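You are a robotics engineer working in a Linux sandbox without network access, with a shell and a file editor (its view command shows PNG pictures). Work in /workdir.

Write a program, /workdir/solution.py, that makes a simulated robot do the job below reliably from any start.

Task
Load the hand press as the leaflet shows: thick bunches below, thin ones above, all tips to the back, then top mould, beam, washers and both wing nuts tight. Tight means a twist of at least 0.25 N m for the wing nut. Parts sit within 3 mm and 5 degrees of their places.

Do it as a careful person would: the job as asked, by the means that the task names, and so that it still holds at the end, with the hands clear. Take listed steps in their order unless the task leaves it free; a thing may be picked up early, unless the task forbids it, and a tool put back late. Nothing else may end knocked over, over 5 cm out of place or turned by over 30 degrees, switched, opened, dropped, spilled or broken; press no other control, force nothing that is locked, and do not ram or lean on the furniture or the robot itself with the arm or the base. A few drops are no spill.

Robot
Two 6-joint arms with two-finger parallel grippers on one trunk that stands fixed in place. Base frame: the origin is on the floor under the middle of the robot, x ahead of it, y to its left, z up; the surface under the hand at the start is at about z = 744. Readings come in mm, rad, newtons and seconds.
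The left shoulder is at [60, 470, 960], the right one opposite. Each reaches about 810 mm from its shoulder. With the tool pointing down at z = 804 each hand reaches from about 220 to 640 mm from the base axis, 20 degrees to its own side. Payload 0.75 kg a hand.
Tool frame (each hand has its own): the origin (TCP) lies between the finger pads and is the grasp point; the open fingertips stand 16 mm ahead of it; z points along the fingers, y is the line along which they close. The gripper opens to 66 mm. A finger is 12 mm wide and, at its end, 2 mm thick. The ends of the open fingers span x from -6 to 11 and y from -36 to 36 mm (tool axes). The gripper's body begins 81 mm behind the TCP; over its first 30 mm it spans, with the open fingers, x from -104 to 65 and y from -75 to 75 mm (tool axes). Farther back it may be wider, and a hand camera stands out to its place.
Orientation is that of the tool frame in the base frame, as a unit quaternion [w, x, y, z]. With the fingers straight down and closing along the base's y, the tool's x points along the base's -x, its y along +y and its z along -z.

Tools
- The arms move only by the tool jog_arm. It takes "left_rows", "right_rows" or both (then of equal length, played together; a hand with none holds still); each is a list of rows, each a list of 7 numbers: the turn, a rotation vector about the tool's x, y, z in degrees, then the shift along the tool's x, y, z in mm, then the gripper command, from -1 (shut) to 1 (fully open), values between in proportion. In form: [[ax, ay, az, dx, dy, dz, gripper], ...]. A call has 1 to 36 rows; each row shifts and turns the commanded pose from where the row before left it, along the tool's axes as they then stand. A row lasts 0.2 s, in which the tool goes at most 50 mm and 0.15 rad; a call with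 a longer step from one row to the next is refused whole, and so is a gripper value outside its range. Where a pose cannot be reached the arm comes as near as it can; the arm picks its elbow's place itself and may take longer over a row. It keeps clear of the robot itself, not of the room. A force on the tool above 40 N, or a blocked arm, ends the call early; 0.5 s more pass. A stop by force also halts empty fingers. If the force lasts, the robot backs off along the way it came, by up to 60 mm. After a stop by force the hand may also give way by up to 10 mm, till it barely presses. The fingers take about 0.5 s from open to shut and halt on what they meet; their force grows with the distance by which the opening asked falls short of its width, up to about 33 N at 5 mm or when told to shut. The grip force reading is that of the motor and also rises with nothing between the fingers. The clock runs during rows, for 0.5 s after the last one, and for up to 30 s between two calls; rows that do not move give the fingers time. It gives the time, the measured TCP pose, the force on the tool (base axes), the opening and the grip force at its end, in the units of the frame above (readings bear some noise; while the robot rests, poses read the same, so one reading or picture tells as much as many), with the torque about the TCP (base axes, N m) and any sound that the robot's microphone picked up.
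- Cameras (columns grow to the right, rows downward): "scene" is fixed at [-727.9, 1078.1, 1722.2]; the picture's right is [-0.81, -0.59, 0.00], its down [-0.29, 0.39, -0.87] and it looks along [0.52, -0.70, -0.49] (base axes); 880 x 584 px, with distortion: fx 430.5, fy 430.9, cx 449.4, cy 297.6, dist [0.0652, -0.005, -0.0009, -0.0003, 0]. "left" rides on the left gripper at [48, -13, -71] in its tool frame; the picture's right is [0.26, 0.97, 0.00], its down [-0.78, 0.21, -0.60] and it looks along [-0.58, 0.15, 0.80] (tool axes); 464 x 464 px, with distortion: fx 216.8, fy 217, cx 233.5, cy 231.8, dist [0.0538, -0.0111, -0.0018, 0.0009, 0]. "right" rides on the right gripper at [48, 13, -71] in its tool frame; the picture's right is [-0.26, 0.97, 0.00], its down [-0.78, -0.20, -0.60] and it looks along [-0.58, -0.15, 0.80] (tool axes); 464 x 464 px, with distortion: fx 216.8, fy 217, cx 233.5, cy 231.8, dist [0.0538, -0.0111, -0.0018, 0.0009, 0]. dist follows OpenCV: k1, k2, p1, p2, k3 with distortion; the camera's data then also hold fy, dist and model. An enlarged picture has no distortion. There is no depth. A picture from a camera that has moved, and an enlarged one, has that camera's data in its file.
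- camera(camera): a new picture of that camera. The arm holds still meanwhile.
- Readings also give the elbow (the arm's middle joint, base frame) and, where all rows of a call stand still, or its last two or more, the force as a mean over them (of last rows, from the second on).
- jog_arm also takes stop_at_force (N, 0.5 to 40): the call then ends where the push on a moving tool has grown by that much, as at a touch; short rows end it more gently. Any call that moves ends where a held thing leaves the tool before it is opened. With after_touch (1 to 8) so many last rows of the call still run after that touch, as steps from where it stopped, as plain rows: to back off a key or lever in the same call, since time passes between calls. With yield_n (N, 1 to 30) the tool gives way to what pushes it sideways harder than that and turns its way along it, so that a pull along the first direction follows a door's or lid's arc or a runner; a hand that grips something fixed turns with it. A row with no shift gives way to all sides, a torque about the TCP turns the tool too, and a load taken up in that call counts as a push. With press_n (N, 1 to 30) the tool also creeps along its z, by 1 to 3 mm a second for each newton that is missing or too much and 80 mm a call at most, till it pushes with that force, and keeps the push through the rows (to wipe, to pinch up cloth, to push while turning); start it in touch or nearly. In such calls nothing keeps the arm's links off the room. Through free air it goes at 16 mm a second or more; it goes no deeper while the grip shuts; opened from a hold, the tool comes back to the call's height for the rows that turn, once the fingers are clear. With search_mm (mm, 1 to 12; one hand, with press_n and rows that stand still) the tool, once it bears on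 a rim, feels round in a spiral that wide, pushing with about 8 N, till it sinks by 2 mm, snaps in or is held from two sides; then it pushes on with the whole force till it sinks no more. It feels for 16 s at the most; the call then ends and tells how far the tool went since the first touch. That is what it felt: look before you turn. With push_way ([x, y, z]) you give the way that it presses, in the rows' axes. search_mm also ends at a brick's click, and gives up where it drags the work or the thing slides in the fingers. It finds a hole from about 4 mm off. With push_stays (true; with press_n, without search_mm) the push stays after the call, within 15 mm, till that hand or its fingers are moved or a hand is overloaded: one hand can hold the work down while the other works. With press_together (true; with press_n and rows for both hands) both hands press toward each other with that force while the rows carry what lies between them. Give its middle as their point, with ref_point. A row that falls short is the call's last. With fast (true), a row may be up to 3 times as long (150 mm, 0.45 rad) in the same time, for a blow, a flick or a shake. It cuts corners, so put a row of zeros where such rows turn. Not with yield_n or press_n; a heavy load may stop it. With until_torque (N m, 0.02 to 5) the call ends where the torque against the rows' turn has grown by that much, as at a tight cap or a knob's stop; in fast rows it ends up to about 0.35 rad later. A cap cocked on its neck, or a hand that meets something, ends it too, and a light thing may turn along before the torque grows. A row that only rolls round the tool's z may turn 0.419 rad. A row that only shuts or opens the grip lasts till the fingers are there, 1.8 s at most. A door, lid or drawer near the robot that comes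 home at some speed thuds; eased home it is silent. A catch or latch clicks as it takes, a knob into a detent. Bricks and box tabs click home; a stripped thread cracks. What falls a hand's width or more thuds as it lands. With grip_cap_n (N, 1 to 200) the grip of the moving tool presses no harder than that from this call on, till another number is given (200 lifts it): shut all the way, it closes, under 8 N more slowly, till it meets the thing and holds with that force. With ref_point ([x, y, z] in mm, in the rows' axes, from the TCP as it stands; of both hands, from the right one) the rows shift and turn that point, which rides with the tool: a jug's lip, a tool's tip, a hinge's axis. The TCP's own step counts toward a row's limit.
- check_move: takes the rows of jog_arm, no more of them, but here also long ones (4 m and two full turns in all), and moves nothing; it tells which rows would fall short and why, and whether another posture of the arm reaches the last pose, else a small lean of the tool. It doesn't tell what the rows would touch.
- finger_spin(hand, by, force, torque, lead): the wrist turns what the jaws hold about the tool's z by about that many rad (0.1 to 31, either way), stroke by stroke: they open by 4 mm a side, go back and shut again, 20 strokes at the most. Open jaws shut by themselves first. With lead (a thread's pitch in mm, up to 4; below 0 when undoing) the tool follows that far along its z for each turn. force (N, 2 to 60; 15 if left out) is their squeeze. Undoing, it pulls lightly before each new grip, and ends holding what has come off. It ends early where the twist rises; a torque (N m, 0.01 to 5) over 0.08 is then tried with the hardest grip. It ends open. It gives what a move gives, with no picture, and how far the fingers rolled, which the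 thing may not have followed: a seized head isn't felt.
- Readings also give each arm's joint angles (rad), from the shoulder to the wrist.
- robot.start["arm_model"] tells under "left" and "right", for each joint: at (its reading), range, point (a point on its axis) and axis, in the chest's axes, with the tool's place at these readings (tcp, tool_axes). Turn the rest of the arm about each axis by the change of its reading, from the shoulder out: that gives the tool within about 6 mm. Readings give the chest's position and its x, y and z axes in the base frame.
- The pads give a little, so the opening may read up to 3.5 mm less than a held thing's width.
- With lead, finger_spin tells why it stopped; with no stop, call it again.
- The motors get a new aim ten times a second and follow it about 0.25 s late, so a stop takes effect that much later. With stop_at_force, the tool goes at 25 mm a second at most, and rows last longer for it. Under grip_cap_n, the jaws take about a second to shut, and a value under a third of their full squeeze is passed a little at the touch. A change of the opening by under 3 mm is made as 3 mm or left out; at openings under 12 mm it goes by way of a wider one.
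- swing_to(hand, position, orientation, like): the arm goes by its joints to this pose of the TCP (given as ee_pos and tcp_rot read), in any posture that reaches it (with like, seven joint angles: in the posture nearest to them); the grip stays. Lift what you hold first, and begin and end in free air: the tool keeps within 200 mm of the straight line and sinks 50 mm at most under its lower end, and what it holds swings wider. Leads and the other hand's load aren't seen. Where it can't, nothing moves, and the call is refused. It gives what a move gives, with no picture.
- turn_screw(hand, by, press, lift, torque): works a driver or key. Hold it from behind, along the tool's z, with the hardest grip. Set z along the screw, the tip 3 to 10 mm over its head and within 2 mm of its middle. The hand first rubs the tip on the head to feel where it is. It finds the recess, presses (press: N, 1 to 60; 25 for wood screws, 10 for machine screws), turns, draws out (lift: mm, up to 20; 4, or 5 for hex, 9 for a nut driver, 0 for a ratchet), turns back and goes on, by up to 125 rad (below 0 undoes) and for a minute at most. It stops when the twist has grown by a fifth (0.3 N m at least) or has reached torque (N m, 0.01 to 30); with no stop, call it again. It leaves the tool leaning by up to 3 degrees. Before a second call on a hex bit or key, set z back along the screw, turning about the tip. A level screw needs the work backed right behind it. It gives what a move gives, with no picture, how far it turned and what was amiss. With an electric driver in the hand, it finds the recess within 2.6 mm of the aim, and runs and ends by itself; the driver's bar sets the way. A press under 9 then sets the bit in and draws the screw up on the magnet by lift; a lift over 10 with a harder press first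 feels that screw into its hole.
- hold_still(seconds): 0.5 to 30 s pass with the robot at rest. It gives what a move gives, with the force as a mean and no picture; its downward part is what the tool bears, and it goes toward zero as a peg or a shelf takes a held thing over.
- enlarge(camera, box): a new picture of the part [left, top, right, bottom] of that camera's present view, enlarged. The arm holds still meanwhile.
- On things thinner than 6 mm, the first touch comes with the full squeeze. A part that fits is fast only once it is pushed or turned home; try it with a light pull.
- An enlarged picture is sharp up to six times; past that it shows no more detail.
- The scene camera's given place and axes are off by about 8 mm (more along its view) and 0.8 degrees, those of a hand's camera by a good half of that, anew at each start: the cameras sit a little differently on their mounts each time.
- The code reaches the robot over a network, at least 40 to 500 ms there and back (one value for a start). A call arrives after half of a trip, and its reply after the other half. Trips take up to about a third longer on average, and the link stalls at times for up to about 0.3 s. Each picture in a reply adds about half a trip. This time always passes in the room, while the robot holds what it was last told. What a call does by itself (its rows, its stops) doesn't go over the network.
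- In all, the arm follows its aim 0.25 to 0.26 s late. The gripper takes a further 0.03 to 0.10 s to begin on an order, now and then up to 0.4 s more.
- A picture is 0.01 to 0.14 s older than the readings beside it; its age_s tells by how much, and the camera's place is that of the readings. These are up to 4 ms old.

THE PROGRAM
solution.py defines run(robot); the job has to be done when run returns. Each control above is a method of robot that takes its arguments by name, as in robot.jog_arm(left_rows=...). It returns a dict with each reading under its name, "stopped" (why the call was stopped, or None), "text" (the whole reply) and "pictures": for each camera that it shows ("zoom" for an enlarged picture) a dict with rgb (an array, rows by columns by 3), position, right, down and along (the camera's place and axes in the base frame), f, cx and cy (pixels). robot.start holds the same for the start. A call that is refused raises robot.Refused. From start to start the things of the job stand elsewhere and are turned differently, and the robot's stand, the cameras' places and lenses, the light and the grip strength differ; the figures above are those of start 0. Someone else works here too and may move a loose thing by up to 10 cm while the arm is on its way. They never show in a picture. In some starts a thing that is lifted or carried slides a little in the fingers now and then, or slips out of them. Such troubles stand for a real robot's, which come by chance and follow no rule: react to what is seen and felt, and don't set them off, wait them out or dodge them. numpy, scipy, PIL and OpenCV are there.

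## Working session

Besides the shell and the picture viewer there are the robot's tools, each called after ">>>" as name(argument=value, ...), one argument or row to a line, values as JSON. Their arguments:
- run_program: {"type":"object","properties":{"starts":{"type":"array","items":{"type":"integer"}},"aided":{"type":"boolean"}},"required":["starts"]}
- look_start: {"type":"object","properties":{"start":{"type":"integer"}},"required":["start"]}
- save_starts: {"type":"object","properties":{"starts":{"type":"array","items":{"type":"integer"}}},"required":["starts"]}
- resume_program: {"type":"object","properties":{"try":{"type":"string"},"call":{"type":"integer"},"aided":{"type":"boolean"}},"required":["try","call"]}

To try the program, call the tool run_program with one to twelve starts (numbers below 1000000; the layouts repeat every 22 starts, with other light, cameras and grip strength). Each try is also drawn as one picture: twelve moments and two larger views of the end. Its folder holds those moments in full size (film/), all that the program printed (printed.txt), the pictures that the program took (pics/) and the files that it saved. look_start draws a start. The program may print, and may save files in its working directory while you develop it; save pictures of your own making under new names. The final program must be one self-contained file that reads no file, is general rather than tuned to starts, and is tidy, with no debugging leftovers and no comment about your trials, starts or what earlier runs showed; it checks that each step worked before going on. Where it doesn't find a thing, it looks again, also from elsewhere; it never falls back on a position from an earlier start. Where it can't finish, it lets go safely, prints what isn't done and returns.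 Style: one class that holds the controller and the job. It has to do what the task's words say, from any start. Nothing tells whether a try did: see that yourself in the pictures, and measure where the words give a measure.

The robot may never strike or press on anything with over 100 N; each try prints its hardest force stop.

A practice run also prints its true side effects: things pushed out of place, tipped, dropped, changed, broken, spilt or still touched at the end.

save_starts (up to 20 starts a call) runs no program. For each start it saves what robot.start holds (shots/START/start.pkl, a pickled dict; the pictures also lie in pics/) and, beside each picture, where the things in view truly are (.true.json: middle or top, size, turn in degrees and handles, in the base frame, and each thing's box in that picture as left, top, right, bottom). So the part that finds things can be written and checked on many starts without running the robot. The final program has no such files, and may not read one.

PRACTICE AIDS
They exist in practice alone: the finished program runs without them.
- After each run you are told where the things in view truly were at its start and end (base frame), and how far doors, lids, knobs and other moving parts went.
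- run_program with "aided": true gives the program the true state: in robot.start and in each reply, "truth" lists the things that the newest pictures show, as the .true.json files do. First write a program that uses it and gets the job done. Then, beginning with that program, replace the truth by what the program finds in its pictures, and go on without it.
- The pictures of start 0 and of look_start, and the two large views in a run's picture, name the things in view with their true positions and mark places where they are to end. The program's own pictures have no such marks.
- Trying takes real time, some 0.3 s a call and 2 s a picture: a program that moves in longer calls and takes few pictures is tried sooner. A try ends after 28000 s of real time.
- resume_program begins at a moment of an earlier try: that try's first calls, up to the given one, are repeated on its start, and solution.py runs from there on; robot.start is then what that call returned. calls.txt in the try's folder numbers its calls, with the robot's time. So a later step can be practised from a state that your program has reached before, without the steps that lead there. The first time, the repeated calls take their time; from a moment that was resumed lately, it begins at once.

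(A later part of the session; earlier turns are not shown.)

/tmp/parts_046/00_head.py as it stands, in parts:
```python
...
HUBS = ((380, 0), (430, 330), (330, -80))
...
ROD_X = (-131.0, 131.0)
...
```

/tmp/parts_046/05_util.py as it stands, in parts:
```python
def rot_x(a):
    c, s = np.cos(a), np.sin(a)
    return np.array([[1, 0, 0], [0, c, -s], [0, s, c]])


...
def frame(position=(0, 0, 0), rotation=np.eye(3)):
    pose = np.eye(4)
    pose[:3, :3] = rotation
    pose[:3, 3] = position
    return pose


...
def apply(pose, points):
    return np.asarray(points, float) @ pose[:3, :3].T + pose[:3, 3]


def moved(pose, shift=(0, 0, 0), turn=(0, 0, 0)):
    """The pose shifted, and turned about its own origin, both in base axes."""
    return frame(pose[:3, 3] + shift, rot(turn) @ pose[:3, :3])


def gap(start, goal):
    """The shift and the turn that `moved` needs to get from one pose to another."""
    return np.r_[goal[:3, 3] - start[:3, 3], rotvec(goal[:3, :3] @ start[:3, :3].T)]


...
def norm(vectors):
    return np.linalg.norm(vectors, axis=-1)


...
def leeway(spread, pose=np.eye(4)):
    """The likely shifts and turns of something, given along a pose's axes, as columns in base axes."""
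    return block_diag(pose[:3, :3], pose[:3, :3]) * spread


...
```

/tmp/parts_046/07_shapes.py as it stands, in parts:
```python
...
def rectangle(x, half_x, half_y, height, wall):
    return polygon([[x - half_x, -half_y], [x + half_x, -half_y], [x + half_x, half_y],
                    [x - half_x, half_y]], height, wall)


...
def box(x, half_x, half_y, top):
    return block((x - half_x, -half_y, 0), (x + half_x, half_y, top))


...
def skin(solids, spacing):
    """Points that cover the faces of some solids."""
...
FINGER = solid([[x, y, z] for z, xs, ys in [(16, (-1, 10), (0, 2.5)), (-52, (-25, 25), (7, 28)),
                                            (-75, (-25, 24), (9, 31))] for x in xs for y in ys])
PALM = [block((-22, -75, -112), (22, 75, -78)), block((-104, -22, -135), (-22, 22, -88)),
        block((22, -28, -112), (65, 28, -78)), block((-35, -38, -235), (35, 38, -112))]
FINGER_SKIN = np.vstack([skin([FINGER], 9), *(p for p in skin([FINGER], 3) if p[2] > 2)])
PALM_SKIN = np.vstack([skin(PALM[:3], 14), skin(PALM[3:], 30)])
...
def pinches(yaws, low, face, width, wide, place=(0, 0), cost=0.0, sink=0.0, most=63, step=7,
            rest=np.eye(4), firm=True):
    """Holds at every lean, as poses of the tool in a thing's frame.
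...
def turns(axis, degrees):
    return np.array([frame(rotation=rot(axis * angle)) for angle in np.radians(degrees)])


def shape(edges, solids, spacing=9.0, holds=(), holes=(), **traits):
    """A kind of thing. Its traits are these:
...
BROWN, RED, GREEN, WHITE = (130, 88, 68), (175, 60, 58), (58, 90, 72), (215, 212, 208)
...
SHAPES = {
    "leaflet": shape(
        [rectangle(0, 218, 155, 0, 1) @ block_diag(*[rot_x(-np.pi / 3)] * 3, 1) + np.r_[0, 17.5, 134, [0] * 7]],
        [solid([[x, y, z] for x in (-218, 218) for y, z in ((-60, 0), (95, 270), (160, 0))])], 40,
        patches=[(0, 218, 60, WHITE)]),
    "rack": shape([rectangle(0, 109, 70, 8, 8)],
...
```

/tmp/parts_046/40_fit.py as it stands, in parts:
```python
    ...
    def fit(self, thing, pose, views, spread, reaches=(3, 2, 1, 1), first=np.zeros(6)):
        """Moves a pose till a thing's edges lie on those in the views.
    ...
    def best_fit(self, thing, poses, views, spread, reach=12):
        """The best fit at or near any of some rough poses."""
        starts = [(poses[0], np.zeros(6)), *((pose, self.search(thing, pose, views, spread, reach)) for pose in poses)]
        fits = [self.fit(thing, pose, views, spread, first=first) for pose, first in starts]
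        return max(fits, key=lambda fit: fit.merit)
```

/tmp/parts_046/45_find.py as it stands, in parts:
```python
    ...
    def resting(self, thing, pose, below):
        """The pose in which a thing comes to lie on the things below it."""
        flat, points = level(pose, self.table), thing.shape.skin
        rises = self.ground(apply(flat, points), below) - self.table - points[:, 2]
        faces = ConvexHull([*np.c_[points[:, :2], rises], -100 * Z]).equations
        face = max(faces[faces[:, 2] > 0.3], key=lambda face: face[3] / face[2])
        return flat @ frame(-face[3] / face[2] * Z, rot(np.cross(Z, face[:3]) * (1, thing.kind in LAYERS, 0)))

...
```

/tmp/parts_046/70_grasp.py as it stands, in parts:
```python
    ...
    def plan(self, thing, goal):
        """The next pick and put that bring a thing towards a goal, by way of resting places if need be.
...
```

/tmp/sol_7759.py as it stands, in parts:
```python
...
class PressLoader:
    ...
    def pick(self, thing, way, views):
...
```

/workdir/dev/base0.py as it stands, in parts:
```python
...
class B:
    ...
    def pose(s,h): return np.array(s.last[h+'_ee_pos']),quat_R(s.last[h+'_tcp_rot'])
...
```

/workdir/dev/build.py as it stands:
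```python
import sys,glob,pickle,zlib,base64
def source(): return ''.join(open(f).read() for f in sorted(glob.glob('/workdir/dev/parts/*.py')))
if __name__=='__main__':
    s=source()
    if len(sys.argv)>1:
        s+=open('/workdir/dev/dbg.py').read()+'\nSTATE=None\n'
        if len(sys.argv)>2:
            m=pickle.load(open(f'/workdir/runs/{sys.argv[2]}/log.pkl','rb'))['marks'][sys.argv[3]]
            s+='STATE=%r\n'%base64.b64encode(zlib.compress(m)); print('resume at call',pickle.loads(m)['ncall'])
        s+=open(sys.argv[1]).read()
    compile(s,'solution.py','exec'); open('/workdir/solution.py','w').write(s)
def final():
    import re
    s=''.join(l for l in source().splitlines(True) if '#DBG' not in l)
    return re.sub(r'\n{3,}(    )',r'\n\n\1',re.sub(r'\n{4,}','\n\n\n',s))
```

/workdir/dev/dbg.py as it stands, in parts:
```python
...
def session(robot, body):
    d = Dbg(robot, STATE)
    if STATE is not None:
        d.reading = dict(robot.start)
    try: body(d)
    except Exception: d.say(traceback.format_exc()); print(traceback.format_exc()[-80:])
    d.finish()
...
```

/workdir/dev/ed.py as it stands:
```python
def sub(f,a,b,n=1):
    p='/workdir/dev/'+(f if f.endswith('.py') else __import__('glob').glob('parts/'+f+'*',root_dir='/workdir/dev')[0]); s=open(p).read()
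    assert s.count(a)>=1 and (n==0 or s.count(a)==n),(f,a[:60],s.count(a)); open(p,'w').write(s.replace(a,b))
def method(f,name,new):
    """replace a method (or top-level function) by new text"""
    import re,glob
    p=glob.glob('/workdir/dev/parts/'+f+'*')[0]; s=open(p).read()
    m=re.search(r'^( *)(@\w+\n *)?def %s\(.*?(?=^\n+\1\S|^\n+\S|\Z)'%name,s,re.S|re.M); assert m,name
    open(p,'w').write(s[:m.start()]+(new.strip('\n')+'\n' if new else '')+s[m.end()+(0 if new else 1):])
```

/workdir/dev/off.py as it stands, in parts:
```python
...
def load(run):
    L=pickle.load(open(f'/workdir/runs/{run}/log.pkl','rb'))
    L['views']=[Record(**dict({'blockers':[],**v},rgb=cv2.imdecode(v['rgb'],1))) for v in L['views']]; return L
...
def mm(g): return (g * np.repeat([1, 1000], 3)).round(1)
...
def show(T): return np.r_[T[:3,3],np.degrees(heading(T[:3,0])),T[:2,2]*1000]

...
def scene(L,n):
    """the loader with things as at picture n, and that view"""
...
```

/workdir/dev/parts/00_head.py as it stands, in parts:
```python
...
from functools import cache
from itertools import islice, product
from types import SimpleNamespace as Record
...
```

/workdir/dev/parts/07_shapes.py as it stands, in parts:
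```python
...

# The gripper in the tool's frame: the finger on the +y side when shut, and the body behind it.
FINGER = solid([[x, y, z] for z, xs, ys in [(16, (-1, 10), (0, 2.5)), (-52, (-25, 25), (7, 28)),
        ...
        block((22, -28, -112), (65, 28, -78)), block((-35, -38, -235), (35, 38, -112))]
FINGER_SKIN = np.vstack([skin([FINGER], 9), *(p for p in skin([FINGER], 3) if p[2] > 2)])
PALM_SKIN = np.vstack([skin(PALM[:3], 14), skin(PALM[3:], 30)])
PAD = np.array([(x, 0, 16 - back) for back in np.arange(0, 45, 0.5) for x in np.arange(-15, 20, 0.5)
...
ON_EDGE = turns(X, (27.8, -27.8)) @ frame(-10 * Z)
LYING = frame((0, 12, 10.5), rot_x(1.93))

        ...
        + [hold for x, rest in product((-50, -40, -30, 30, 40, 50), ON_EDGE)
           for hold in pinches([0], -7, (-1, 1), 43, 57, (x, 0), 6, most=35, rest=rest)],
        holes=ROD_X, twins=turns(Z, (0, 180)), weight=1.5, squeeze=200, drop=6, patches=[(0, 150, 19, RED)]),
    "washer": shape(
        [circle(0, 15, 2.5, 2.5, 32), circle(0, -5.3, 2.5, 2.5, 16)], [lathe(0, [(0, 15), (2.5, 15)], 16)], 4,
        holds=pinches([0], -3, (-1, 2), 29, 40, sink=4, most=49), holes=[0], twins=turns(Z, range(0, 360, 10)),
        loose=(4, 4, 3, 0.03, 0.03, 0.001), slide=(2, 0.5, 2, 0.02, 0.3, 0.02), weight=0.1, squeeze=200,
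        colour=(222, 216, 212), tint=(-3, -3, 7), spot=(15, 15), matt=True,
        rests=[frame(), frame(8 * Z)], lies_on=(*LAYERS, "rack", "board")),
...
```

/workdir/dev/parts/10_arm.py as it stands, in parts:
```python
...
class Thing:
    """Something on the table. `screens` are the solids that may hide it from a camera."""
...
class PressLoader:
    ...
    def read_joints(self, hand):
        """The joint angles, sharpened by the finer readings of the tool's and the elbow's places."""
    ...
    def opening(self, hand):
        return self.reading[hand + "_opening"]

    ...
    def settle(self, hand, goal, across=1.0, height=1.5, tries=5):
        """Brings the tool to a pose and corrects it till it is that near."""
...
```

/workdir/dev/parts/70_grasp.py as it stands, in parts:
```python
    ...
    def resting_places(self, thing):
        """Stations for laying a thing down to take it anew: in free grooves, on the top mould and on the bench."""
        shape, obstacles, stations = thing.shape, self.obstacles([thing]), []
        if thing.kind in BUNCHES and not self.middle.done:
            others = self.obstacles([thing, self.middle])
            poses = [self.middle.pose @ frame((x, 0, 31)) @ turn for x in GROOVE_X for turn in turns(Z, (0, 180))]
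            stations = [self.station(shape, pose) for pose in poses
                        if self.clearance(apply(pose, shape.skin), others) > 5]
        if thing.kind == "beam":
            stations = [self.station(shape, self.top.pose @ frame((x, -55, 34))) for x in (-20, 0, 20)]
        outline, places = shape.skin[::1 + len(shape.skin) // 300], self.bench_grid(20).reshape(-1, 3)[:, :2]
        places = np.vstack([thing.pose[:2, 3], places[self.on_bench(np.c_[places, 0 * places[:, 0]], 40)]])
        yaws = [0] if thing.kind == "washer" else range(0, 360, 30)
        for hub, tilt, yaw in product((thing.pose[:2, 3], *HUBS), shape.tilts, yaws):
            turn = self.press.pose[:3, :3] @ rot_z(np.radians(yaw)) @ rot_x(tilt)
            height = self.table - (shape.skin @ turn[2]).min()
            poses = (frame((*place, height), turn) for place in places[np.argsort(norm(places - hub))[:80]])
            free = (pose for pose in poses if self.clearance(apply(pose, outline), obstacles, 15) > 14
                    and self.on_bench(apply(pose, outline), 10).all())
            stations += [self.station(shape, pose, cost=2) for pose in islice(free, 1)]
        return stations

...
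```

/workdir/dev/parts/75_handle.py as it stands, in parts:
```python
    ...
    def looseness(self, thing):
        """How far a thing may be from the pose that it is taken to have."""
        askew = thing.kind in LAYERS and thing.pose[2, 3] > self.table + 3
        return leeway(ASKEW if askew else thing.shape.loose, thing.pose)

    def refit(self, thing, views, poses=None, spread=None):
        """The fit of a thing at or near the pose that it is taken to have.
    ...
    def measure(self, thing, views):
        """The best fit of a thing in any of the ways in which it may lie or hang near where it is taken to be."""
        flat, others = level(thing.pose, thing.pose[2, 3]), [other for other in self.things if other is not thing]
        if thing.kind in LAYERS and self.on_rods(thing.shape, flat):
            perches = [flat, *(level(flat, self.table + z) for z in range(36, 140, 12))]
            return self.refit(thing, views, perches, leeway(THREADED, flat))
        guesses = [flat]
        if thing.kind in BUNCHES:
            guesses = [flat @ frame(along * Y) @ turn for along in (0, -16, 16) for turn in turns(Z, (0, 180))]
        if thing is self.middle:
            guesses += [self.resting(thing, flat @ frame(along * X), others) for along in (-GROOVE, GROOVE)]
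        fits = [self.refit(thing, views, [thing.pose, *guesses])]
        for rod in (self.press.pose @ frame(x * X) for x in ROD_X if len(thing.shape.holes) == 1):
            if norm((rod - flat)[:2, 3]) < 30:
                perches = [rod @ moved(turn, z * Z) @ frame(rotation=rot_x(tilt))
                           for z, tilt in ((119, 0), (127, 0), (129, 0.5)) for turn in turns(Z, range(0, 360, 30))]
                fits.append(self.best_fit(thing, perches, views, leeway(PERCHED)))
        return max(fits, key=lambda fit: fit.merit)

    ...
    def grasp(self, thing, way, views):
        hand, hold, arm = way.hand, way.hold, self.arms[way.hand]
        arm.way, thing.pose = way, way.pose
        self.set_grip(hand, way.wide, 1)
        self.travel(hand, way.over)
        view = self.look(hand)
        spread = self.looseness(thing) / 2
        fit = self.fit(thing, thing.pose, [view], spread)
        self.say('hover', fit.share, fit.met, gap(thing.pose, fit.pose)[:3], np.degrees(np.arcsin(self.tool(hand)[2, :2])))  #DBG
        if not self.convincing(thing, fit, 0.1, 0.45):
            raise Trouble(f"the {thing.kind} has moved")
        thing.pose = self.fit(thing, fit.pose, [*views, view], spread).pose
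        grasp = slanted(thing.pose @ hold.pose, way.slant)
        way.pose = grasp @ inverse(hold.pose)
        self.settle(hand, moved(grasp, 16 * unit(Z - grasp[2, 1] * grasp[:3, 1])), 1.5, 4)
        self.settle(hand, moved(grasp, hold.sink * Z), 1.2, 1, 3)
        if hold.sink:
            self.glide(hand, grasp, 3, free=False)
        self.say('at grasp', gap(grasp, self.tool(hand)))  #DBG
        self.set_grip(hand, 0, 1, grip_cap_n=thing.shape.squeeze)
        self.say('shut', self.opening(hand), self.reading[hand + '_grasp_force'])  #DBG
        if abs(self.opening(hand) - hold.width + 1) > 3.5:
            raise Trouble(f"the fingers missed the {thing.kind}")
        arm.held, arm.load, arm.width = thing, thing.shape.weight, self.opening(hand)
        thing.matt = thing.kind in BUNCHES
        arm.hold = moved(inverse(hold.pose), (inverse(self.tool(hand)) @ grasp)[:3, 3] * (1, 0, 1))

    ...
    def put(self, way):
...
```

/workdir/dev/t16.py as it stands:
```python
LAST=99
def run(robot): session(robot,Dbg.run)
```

```bash
cd /workdir/dev; cp -r parts /tmp/parts_049; cat p1.py; python3 - <<'EOF'
from ed import *
sub('00','from itertools import islice, product','from itertools import combinations, islice, product')
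sub('07','''# The gripper in the tool's frame''','''def ridges(solids, spacing):
    """Points along the edges of some solids."""
    points = []
    for body in solids:
        faces = np.abs(body.corners @ body.planes[:, :3].T + body.planes[:, 3]) < 0.01
        points += [np.linspace(a, b, 2 + int(norm(b - a) / spacing))[1:-1]
                   for (a, at_a), (b, at_b) in combinations(zip(body.corners, faces), 2) if np.sum(at_a & at_b) > 1]
    return np.vstack(points)


# The gripper in the tool's frame''')
sub('07','''np.vstack([skin([FINGER], 9), *(p''','''np.vstack([skin([FINGER], 9), ridges([FINGER], 4), *(p''')
sub('07','''np.vstack([skin(PALM[:3], 14), skin''','''np.vstack([skin(PALM[:3], 14), ridges(PALM[:3], 5), skin''')
sub('07','''LYING = frame''','''ON_SIDE = frame((0, 10, 19), rot_x(np.pi / 2))
LYING = frame''')
sub('07','''43, 57, (x, 0), 6, most=35, rest=rest)],
        holes=ROD_X, twins=turns(Z, (0, 180)), weight=1.5, squeeze=200, drop=6, patches=[(0, 150, 19, RED)]),
''','''43, 57, (x, 0), 6, most=35, rest=rest)]
        + [hold for x in (-40, 0, 40)
           for hold in pinches((0, 180), 26, (26, 38), 20, 50, (x, 0), abs(x) / 9, most=42, rest=ON_SIDE, firm=False)],
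        holes=ROD_X, twins=turns(Z, (0, 180)), weight=1.5, squeeze=200, drop=6, tilts=(0, 0.92),
        patches=[(0, 150, 19, RED)]),
    "beam on its side": shape([rectangle(0, 150, 10, 38, 38)], [box(0, 150, 10, 38)]),
''')
sub('70','''        for hub, tilt, yaw in product((thing.pose[:2, 3], *HUBS), shape.tilts, yaws):''','''        tilts = [tilt for tilt in shape.tilts if np.cos(tilt) > thing.pose[2, 2] - 0.3]
        for hub, tilt, yaw in product((thing.pose[:2, 3], *HUBS), tilts, yaws):''')
sub('75','''        fits = [self.refit(thing, views, [thing.pose, *guesses])]
''','''        if thing is self.beam:
            guesses = [self.resting(thing, flat @ frame(across * Y), others) for across in (0, -18, 18)]
        fits = [self.refit(thing, views, [thing.pose, *guesses])]
        if thing is self.beam and fits[0].share < 0.8:
            fits.append(self.best_fit(Thing("beam on its side", None), guesses, views, leeway(thing.shape.loose)))
            fits[-1].pose = fits[-1].pose @ ON_SIDE
''')
sub('75','''        self.settle(hand, moved(grasp, 16 * unit''','''        self.settle(hand, moved(grasp, (way.rise - 4) * Z), 5, 12, 2)
        self.settle(hand, moved(grasp, 16 * unit''')
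EOF
cat > q5.py <<'EOF'
from off import *
print(len(FINGER_SKIN),len(PALM_SKIN),{k:len(s.holds) for k,s in SHAPES.items() if s.holds})
L=load('049_start57')
for ns in ([674],[691],[695,697],[875]):
    d,v=scene(L,ns[-1]); V=[scene(L,n)[1] for n in ns]; f=d.measure(d.beam,V); print(ns,round(f.share,2),f.met,show(f.pose),apply(f.pose,d.beam.shape.middle))
    if ns==[691]:
        d.beam.pose=f.pose; t=time.time(); m=d.plan(d.beam,d.press.pose@frame((0,0,96))); print(m.cost,m.pick.hand,show(m.put.pose),time.time()-t)
        v=scene(L,700)[1]; g=d.fit(d.beam,f.pose,[v],d.looseness(d.beam)/2); print('hover',g.share,g.met,mm(gap(f.pose,g.pose)))
EOF
./py q5.py
```

```text
from off import *
from multiprocessing import Pool
cv2.setNumThreads(1)
def one(s):
    d,V,L=cal(s); out='%2d'%s; t0=time.time()
    for kind,xs,z in STEPS:
        out+=' |'
        for x,th in zip(xs,d.of_kind(kind)):
            goal=d.press.pose@frame((x,0,z)); o=''
            for _ in range(4):
                if KIND and kind not in KIND: break
                m=d.plan(th,goal)
                if not m: o+='XXX'; break
                if m.pick.slant: o+='S%.1f(%d,y%d)'%(m.pick.slant,m.cost,m.pick.hold.pose[1,3])
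                if not o: o='%d'%m.cost
                o+=m.pick.hand[0]+('mould' in kind)*('(%d,%d)'%tuple(d.overload(w.hand,w.pose@w.hold.pose,4.7,w.pose[:3,3])/10 for w in (m.pick,m.put))); th.pose=m.put.pose; o+='_'*int(kind=='thick bunch' and th.pose[2,3]<d.table+15)
                if kind=='wing nut' and th.pose[2,2]>.5: th.pose=level(th.pose,d.table)
                if m.put.goal: break
            th.pose=goal; th.done=True; out+=' '+o if o else ''
    print(out,'%.0fs'%(time.time()-t0),flush=True)
KIND=os.environ.get('K')
with Pool(2) as p: p.map(one,list(map(int,sys.argv[1:])) or S20,1)
395 723 {'middle mould': 190, 'top mould': 184, 'beam': 471, 'washer': 15, 'wing nut': 128, 'thick bunch': 296, 'thin bunch': 297}
[674] 0.96 48 [392.55 505.13 741.45 -78.63   0.15   0.47] [392.55 505.13 751.45]
[691] 1.0 28 [ 400.94  512.09  760.66  -79.23 -982.38 -186.88] [391.11 510.22 760.66]
61.299355261488415 left [475.36 521.48 756.58 155.62 328.4  724.66] 0.7008833885192871
hover 1.0 21 [-0.1 -0.   0.   0.  -0.1 -0.4]
[695, 697] 0.97 59 [ 393.88  548.26  760.45  -79.29 -982.57 -185.88] [384.06 546.4  760.44]
[875] 1.0 56 [ 399.69  516.03  760.19  -79.24 -982.42 -186.68] [389.87 514.16 760.19]
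```

```bash
cd /workdir/dev; ls /tmp/cal*.pkl | wc -l; timeout 280 ./py p1.py 2>&1 | sort -n > /tmp/new.txt; mv parts parts_new; cp -r /tmp/parts_049 parts; timeout 280 ./py p1.py 2>&1 | sort -n > /tmp/old.txt; rm -r parts; mv parts_new parts; python3 - <<'EOF'
for a,b in zip(open('/tmp/old.txt'),open('/tmp/new.txt')):
    A,B=a.split(),b.split(); print(A[0],[(x,y) for x,y in zip(A[1:],B[1:]) if x!=y], 'XXX' in b)
EOF
```

```text
20
0 [('88rl', '89rl')] False
1 [] False
2 [] False
3 [('45rl', '47rl'), ('27r', '25r'), ('47r', '78r'), ('45lr', '41lr'), ('10s', '20s')] False
4 [('47rr', '50rr'), ('30r', '29r'), ('16s', '15s')] False
5 [('52rl', '54rl'), ('12s', '11s')] False
6 [('38rl', '39rl'), ('17l(-334,-57)', '18l(-334,-57)'), ('19l', '18l'), ('9s', '8s')] False
7 [('11s', '10s')] False
8 [] False
9 [] False
10 [('42rl', '43rl'), ('41r', '43r'), ('35l', '36l'), ('46l', '38rl')] False
11 [('21l', '20l'), ('8s', '7s')] False
12 [('14s', '12s')] False
13 [('40rl', '41rl'), ('37r', '38r'), ('12s', '9s')] False
14 [('39r_l', '40r_l'), ('9s', '8s')] False
15 [('54rl', '55rl'), ('9s', '8s')] False
16 [('27r', '28r'), ('50rr', '49rr'), ('S-0.2(58,y0)lr', 'S-0.2(59,y0)lr')] False
17 [('124rll', '129rll'), ('16s', '14s')] False
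18 [('47rl', '51rl'), ('35r', '36r'), ('12s', '11s')] False
19 [('15s', '14s')] False
```

```bash
cd /workdir/dev; cat > t22.py <<'EOF'
LAST=15
def body(d):
    for h,a in d.arms.items():
        a.q=d.read_joints(h); a.command=np.array(CMD[h]); a.grip=d.opening(h)
    d.run()
def run(robot): session(robot,body)
EOF
./py - <<'EOF' >> t22.py
import pickle
L=pickle.load(open('/workdir/runs/049_start57/log.pkl','rb')); e=[e for e in L['log'] if e['n']==688][0]
print('CMD=',{h:c.tolist() for h,c in e['cmd'].items()})
EOF
tail -1 t22.py | cut -c1-80; python3 build.py t22.py 049_start57 14
```

```text
CMD= {'left': [[-0.1677374977947297, 0.9829154915475413, -0.07577115750348155, 3
resume at call 669
```

>>> resume_program(
  try="049_start57",
  call=688,
)

```text
start 57: the program ran to its end; ended at 1670 s after 57 calls; force stops 0; side effects: none; picture: runs/050_start57/film.png
truly, at the start (base frame, mm): middle mould middle [340.0, 139.0, 754.0], turned -80.0 degrees; top mould middle [656.0, 517.0, 758.0], turned 179.0 degrees; press beam middle [396.0, 503.0, 751.0], turned -79.0 degrees; thick bunch middle [625.0, -141.0, 759.0], turned -5.0 degrees; thick bunch middle [622.0, -177.0, 759.0], turned -5.0 degrees; thick bunch middle [619.0, -213.0, 759.0], turned 175.0 degrees; thick bunch middle [620.0, -377.0, 756.0], turned 92.0 degrees; thick bunch middle [613.0, -284.0, 759.0], turned -5.0 degrees; thick bunch middle [463.0, -388.0, 751.0], turned -162.0 degrees; thin bunch middle [381.0, -101.0, 757.0], turned 179.0 degrees; thin bunch middle [380.0, -137.0, 757.0], turned -1.0 degrees; thin bunch middle [380.0, -173.0, 757.0], turned -1.0 degrees; thin bunch middle [379.0, -209.0, 757.0], turned 179.0 degrees; thin bunch middle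 [378.0, -245.0, 757.0], turned -1.0 degrees; thin bunch middle [306.0, -342.0, 749.0], turned 157.0 degrees; press washer middle [302.0, 463.0, 759.0], turned -88.0 degrees
truly, at the end (base frame, mm): middle mould middle [543.0, 142.0, 790.0], turned -85.0 degrees; top mould middle [542.0, 143.0, 820.0], turned -85.0 degrees; press beam middle [544.0, 142.0, 847.0], turned -85.0 degrees; press washer middle [302.0, 463.0, 759.0], turned -88.0 degrees; press washer middle [304.0, 408.0, 759.0], turned -88.0 degrees; wing nut middle [310.0, 535.0, 761.0], turned -107.0 degrees; wing nut middle [222.0, 535.0, 753.0], turned -72.0 degrees; hand press leaflet middle [740.0, 172.0, 874.0], turned -86.0 degrees; thin bunch board middle [379.0, -192.0, 748.0], turned -91.0 degrees; thick bunch board middle [617.0, -231.0, 748.0], turned -95.0 degrees
                                    ^^^^^^^^^^^^^^^^^^^^^^^^^
SystemError: last
```

```bash
cd /workdir/dev; ./lg 050_start57 "^\[" | cut -c1-120 | head -30; for s in 22 30 32 33 57; do ./lg 049_start$s "^\[" | grep -B2 -A2 "bunch is not in its place" | grep -v TROUBLE | cut -c1-100 | head -9; done
```

```text
[672] inspect beam 1.0 59 [7.79 5.9 18.66] 22.31
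[672] plan left 61.3 False [4.19 23 10] [400.6 511.3 760.5 -79.2 -982.4 -186.7]
[675] hover 1.0 59 [0.92 0.18 0.03] [0.27 0.11]
[677] at grasp [-0.14 0.13 -0.26 -0.01 0 -0]
[678] shut 19.5 32.9
[684] at put 0 [0.4 0.2 0.3 4.9 -2 -0.6] [-0.01 -37.59]
[692] inspect beam 0.99 155 [2.89 -1.03 -14.45] 55.71
[692] plan left 15.99 True [6.09 0 19.6] [478.3 500.5 742.1 155.6 1.6 3.9]
[695] hover 1.0 66 [0.09 -0.34 -0.08] [27.8 -0.13]
[700] at grasp [-0.79 0.15 -0.56 0 0 0]
[701] shut 37.5 33.1
[706] hold 0.96 102 [0 0 0.2 -7.2 -3.8 -0.9]
[715] over [0.3 0.4 4.7 -0.5 -3 -1.2]
[716] lower 127.0 [0.4 -0.4 129 -2.9 -3.1 -4] [2.7, -0.9, 4.0]
[717] lower 109.0 [0.8 -0.2 110.4 -0.8 -2.7 -2.2] [1.6, -0.9, 3.4]
[718] lower 109.0 [0.8 -0.4 110.5 -2.1 -0.5 2.1] [10.4, -4.9, -1.9]
[719] lower 95.5 [1.7 -1.2 103.5 -14.5 -6 -1.9] [4.5, 0.7, 10.4]
[720] shaken
[721] lower 95.5 [0.6 0.3 96 -5.6 -2.3 1.6] [-1.6, 1.2, 1.9]
[722] lower 93.5 [1.5 0.1 96 -0.2 -3.2 -2.2] [-10.5, 6.2, 2.7]
[722] at put 0 [1.5 0.1 0 -0.2 -3.2 -2.2] [28.25 -0.57]
[726] SEAT beam 0.93 115 0.28 [0.1 0.9 -0.1 -2.5 2.3 2]
[726] MARK 15
[726] Traceback (most recent call last):
[73] at put 8 [0.4 1.1 7.2 3.5 -52 -0.2] [24.02 -9.89]
[77] SEAT thick bunch 0.68 56 4.29 [-0.2 0.5 1.5 41.9 26.8 -7.6]
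[83] inspect thick bunch 0.68 60 [0.3 -0.48 0.78] 47.21
[83] plan left 134.79 True [0 39.51 13.54] [601 220.5 783.4 -85.6 -13.2 -196.6]
[238] at put 6 [-0.5 -0.1 5.1 -4.4 -47.8 -0.9] [-45.33 -0.3]
[242] SEAT thick bunch 0.74 39 6.9 [-0.2 0.9 2 75.3 -14.2 15.2]
[248] inspect thick bunch 0.86 81 [0.39 -0.02 0.51] 46.3
[248] plan right 64.6 True [0 14.23 11.67] [622.4 -130.3 773.5 -95.2 -31 3.9]
--
[383] at put 10 [-2.5 0.4 12.1 -4.6 -52.7 4.3] [38.6 -30.08]
[387] SEAT thin bunch 0.93 78 7.68 [0.3 -0.4 3 -69.7 -17.6 -22.9]
[392] inspect thin bunch 0.87 91 [0.7 -0.31 0.17] 50.03
[392] plan left 53.54 True [0 -36.77 11.67] [634.1 8.5 800.2 -95.5 71.9 -10.2]
[371] at put 8 [0.1 0.6 8.4 4.8 -58.4 0.4] [17.11 -10.55]
[375] SEAT thin bunch 0.96 72 3.53 [-1.2 -0.1 1.2 36 -14 8.3]
[382] inspect thin bunch 1.01 86 [0.2 -0.18 0.77] 53.87
[382] plan left 142.98 True [0 -1.46 17.34] [567.7 211.1 804 -93.3 -25.5 -8.8]
--
[590] at put 10 [-2.6 0 12 -6.6 -50.2 0.2] [42.02 -19.67]
[594] SEAT thin bunch 1.02 63 7.66 [0.4 -2.4 2.7 -76.6 1.8 10.2]
[602] inspect thin bunch 0.83 96 [1.91 -0.06 0.57] 45.68
[602] plan left 26.18 True [0 -20.49 13.54] [555.7 35.2 805.3 -95.1 53.7 -349.8]
[122] at put 6 [1.2 0.5 6 6.4 -47.7 -4.5] [24.67 -0.1]
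[126] SEAT thick bunch 0.7 68 4.31 [0.2 1.2 2.2 32.4 -4.8 1.5]
[132] inspect thick bunch 0.72 73 [-0.11 0.18 -0.03] 47.07
[132] plan left 82.62 True [0 34.54 6.75] [535.5 127 780 -83.7 -30 8.2]
--
[149] at put 8 [-2.6 1.2 4.4 11.4 -49 -2.4] [51.19 -10.3]
[153] SEAT thick bunch 0.48 29 6.99 [0 -3.1 5.8 -15.3 -18.9 4.7]
[159] inspect thick bunch 0.93 77 [2.69 0.16 -4.86] 45.95
[159] plan left 139.47 True [0 1.62 17.02] [534 126.7 778.8 -83.6 -2.5 6]
[165] at put 6 [0 1 6.5 3.1 -53.3 3.9] [17.53 0.2]
[169] SEAT thick bunch 0.76 76 4.07 [-0.1 1.5 2.1 29.2 -14.3 5.5]
[176] inspect thick bunch 0.86 85 [-0.35 0.05 0.2] 47.02
[176] plan left 54.81 True [0 25.54 6.75] [540.5 162.1 779.3 -84.3 -33.9 12.7]
--
[194] at put 6 [-1.7 0 3.3 3.9 -50.5 2.8] [51.73 0.15]
[198] SEAT thick bunch 0.61 43 4.81 [0.3 -0.2 0 74.1 -16.6 10.8]
[207] inspect thick bunch 0.9 81 [1.16 0.61 2.26] 50.84
[207] plan left 57.37 True [0 30.51 13.54] [540.4 162.2 779.2 -84.2 -34.6 9]
```

```bash
cd /workdir/dev; python3 build.py t16.py
```

```text
(no output)
```

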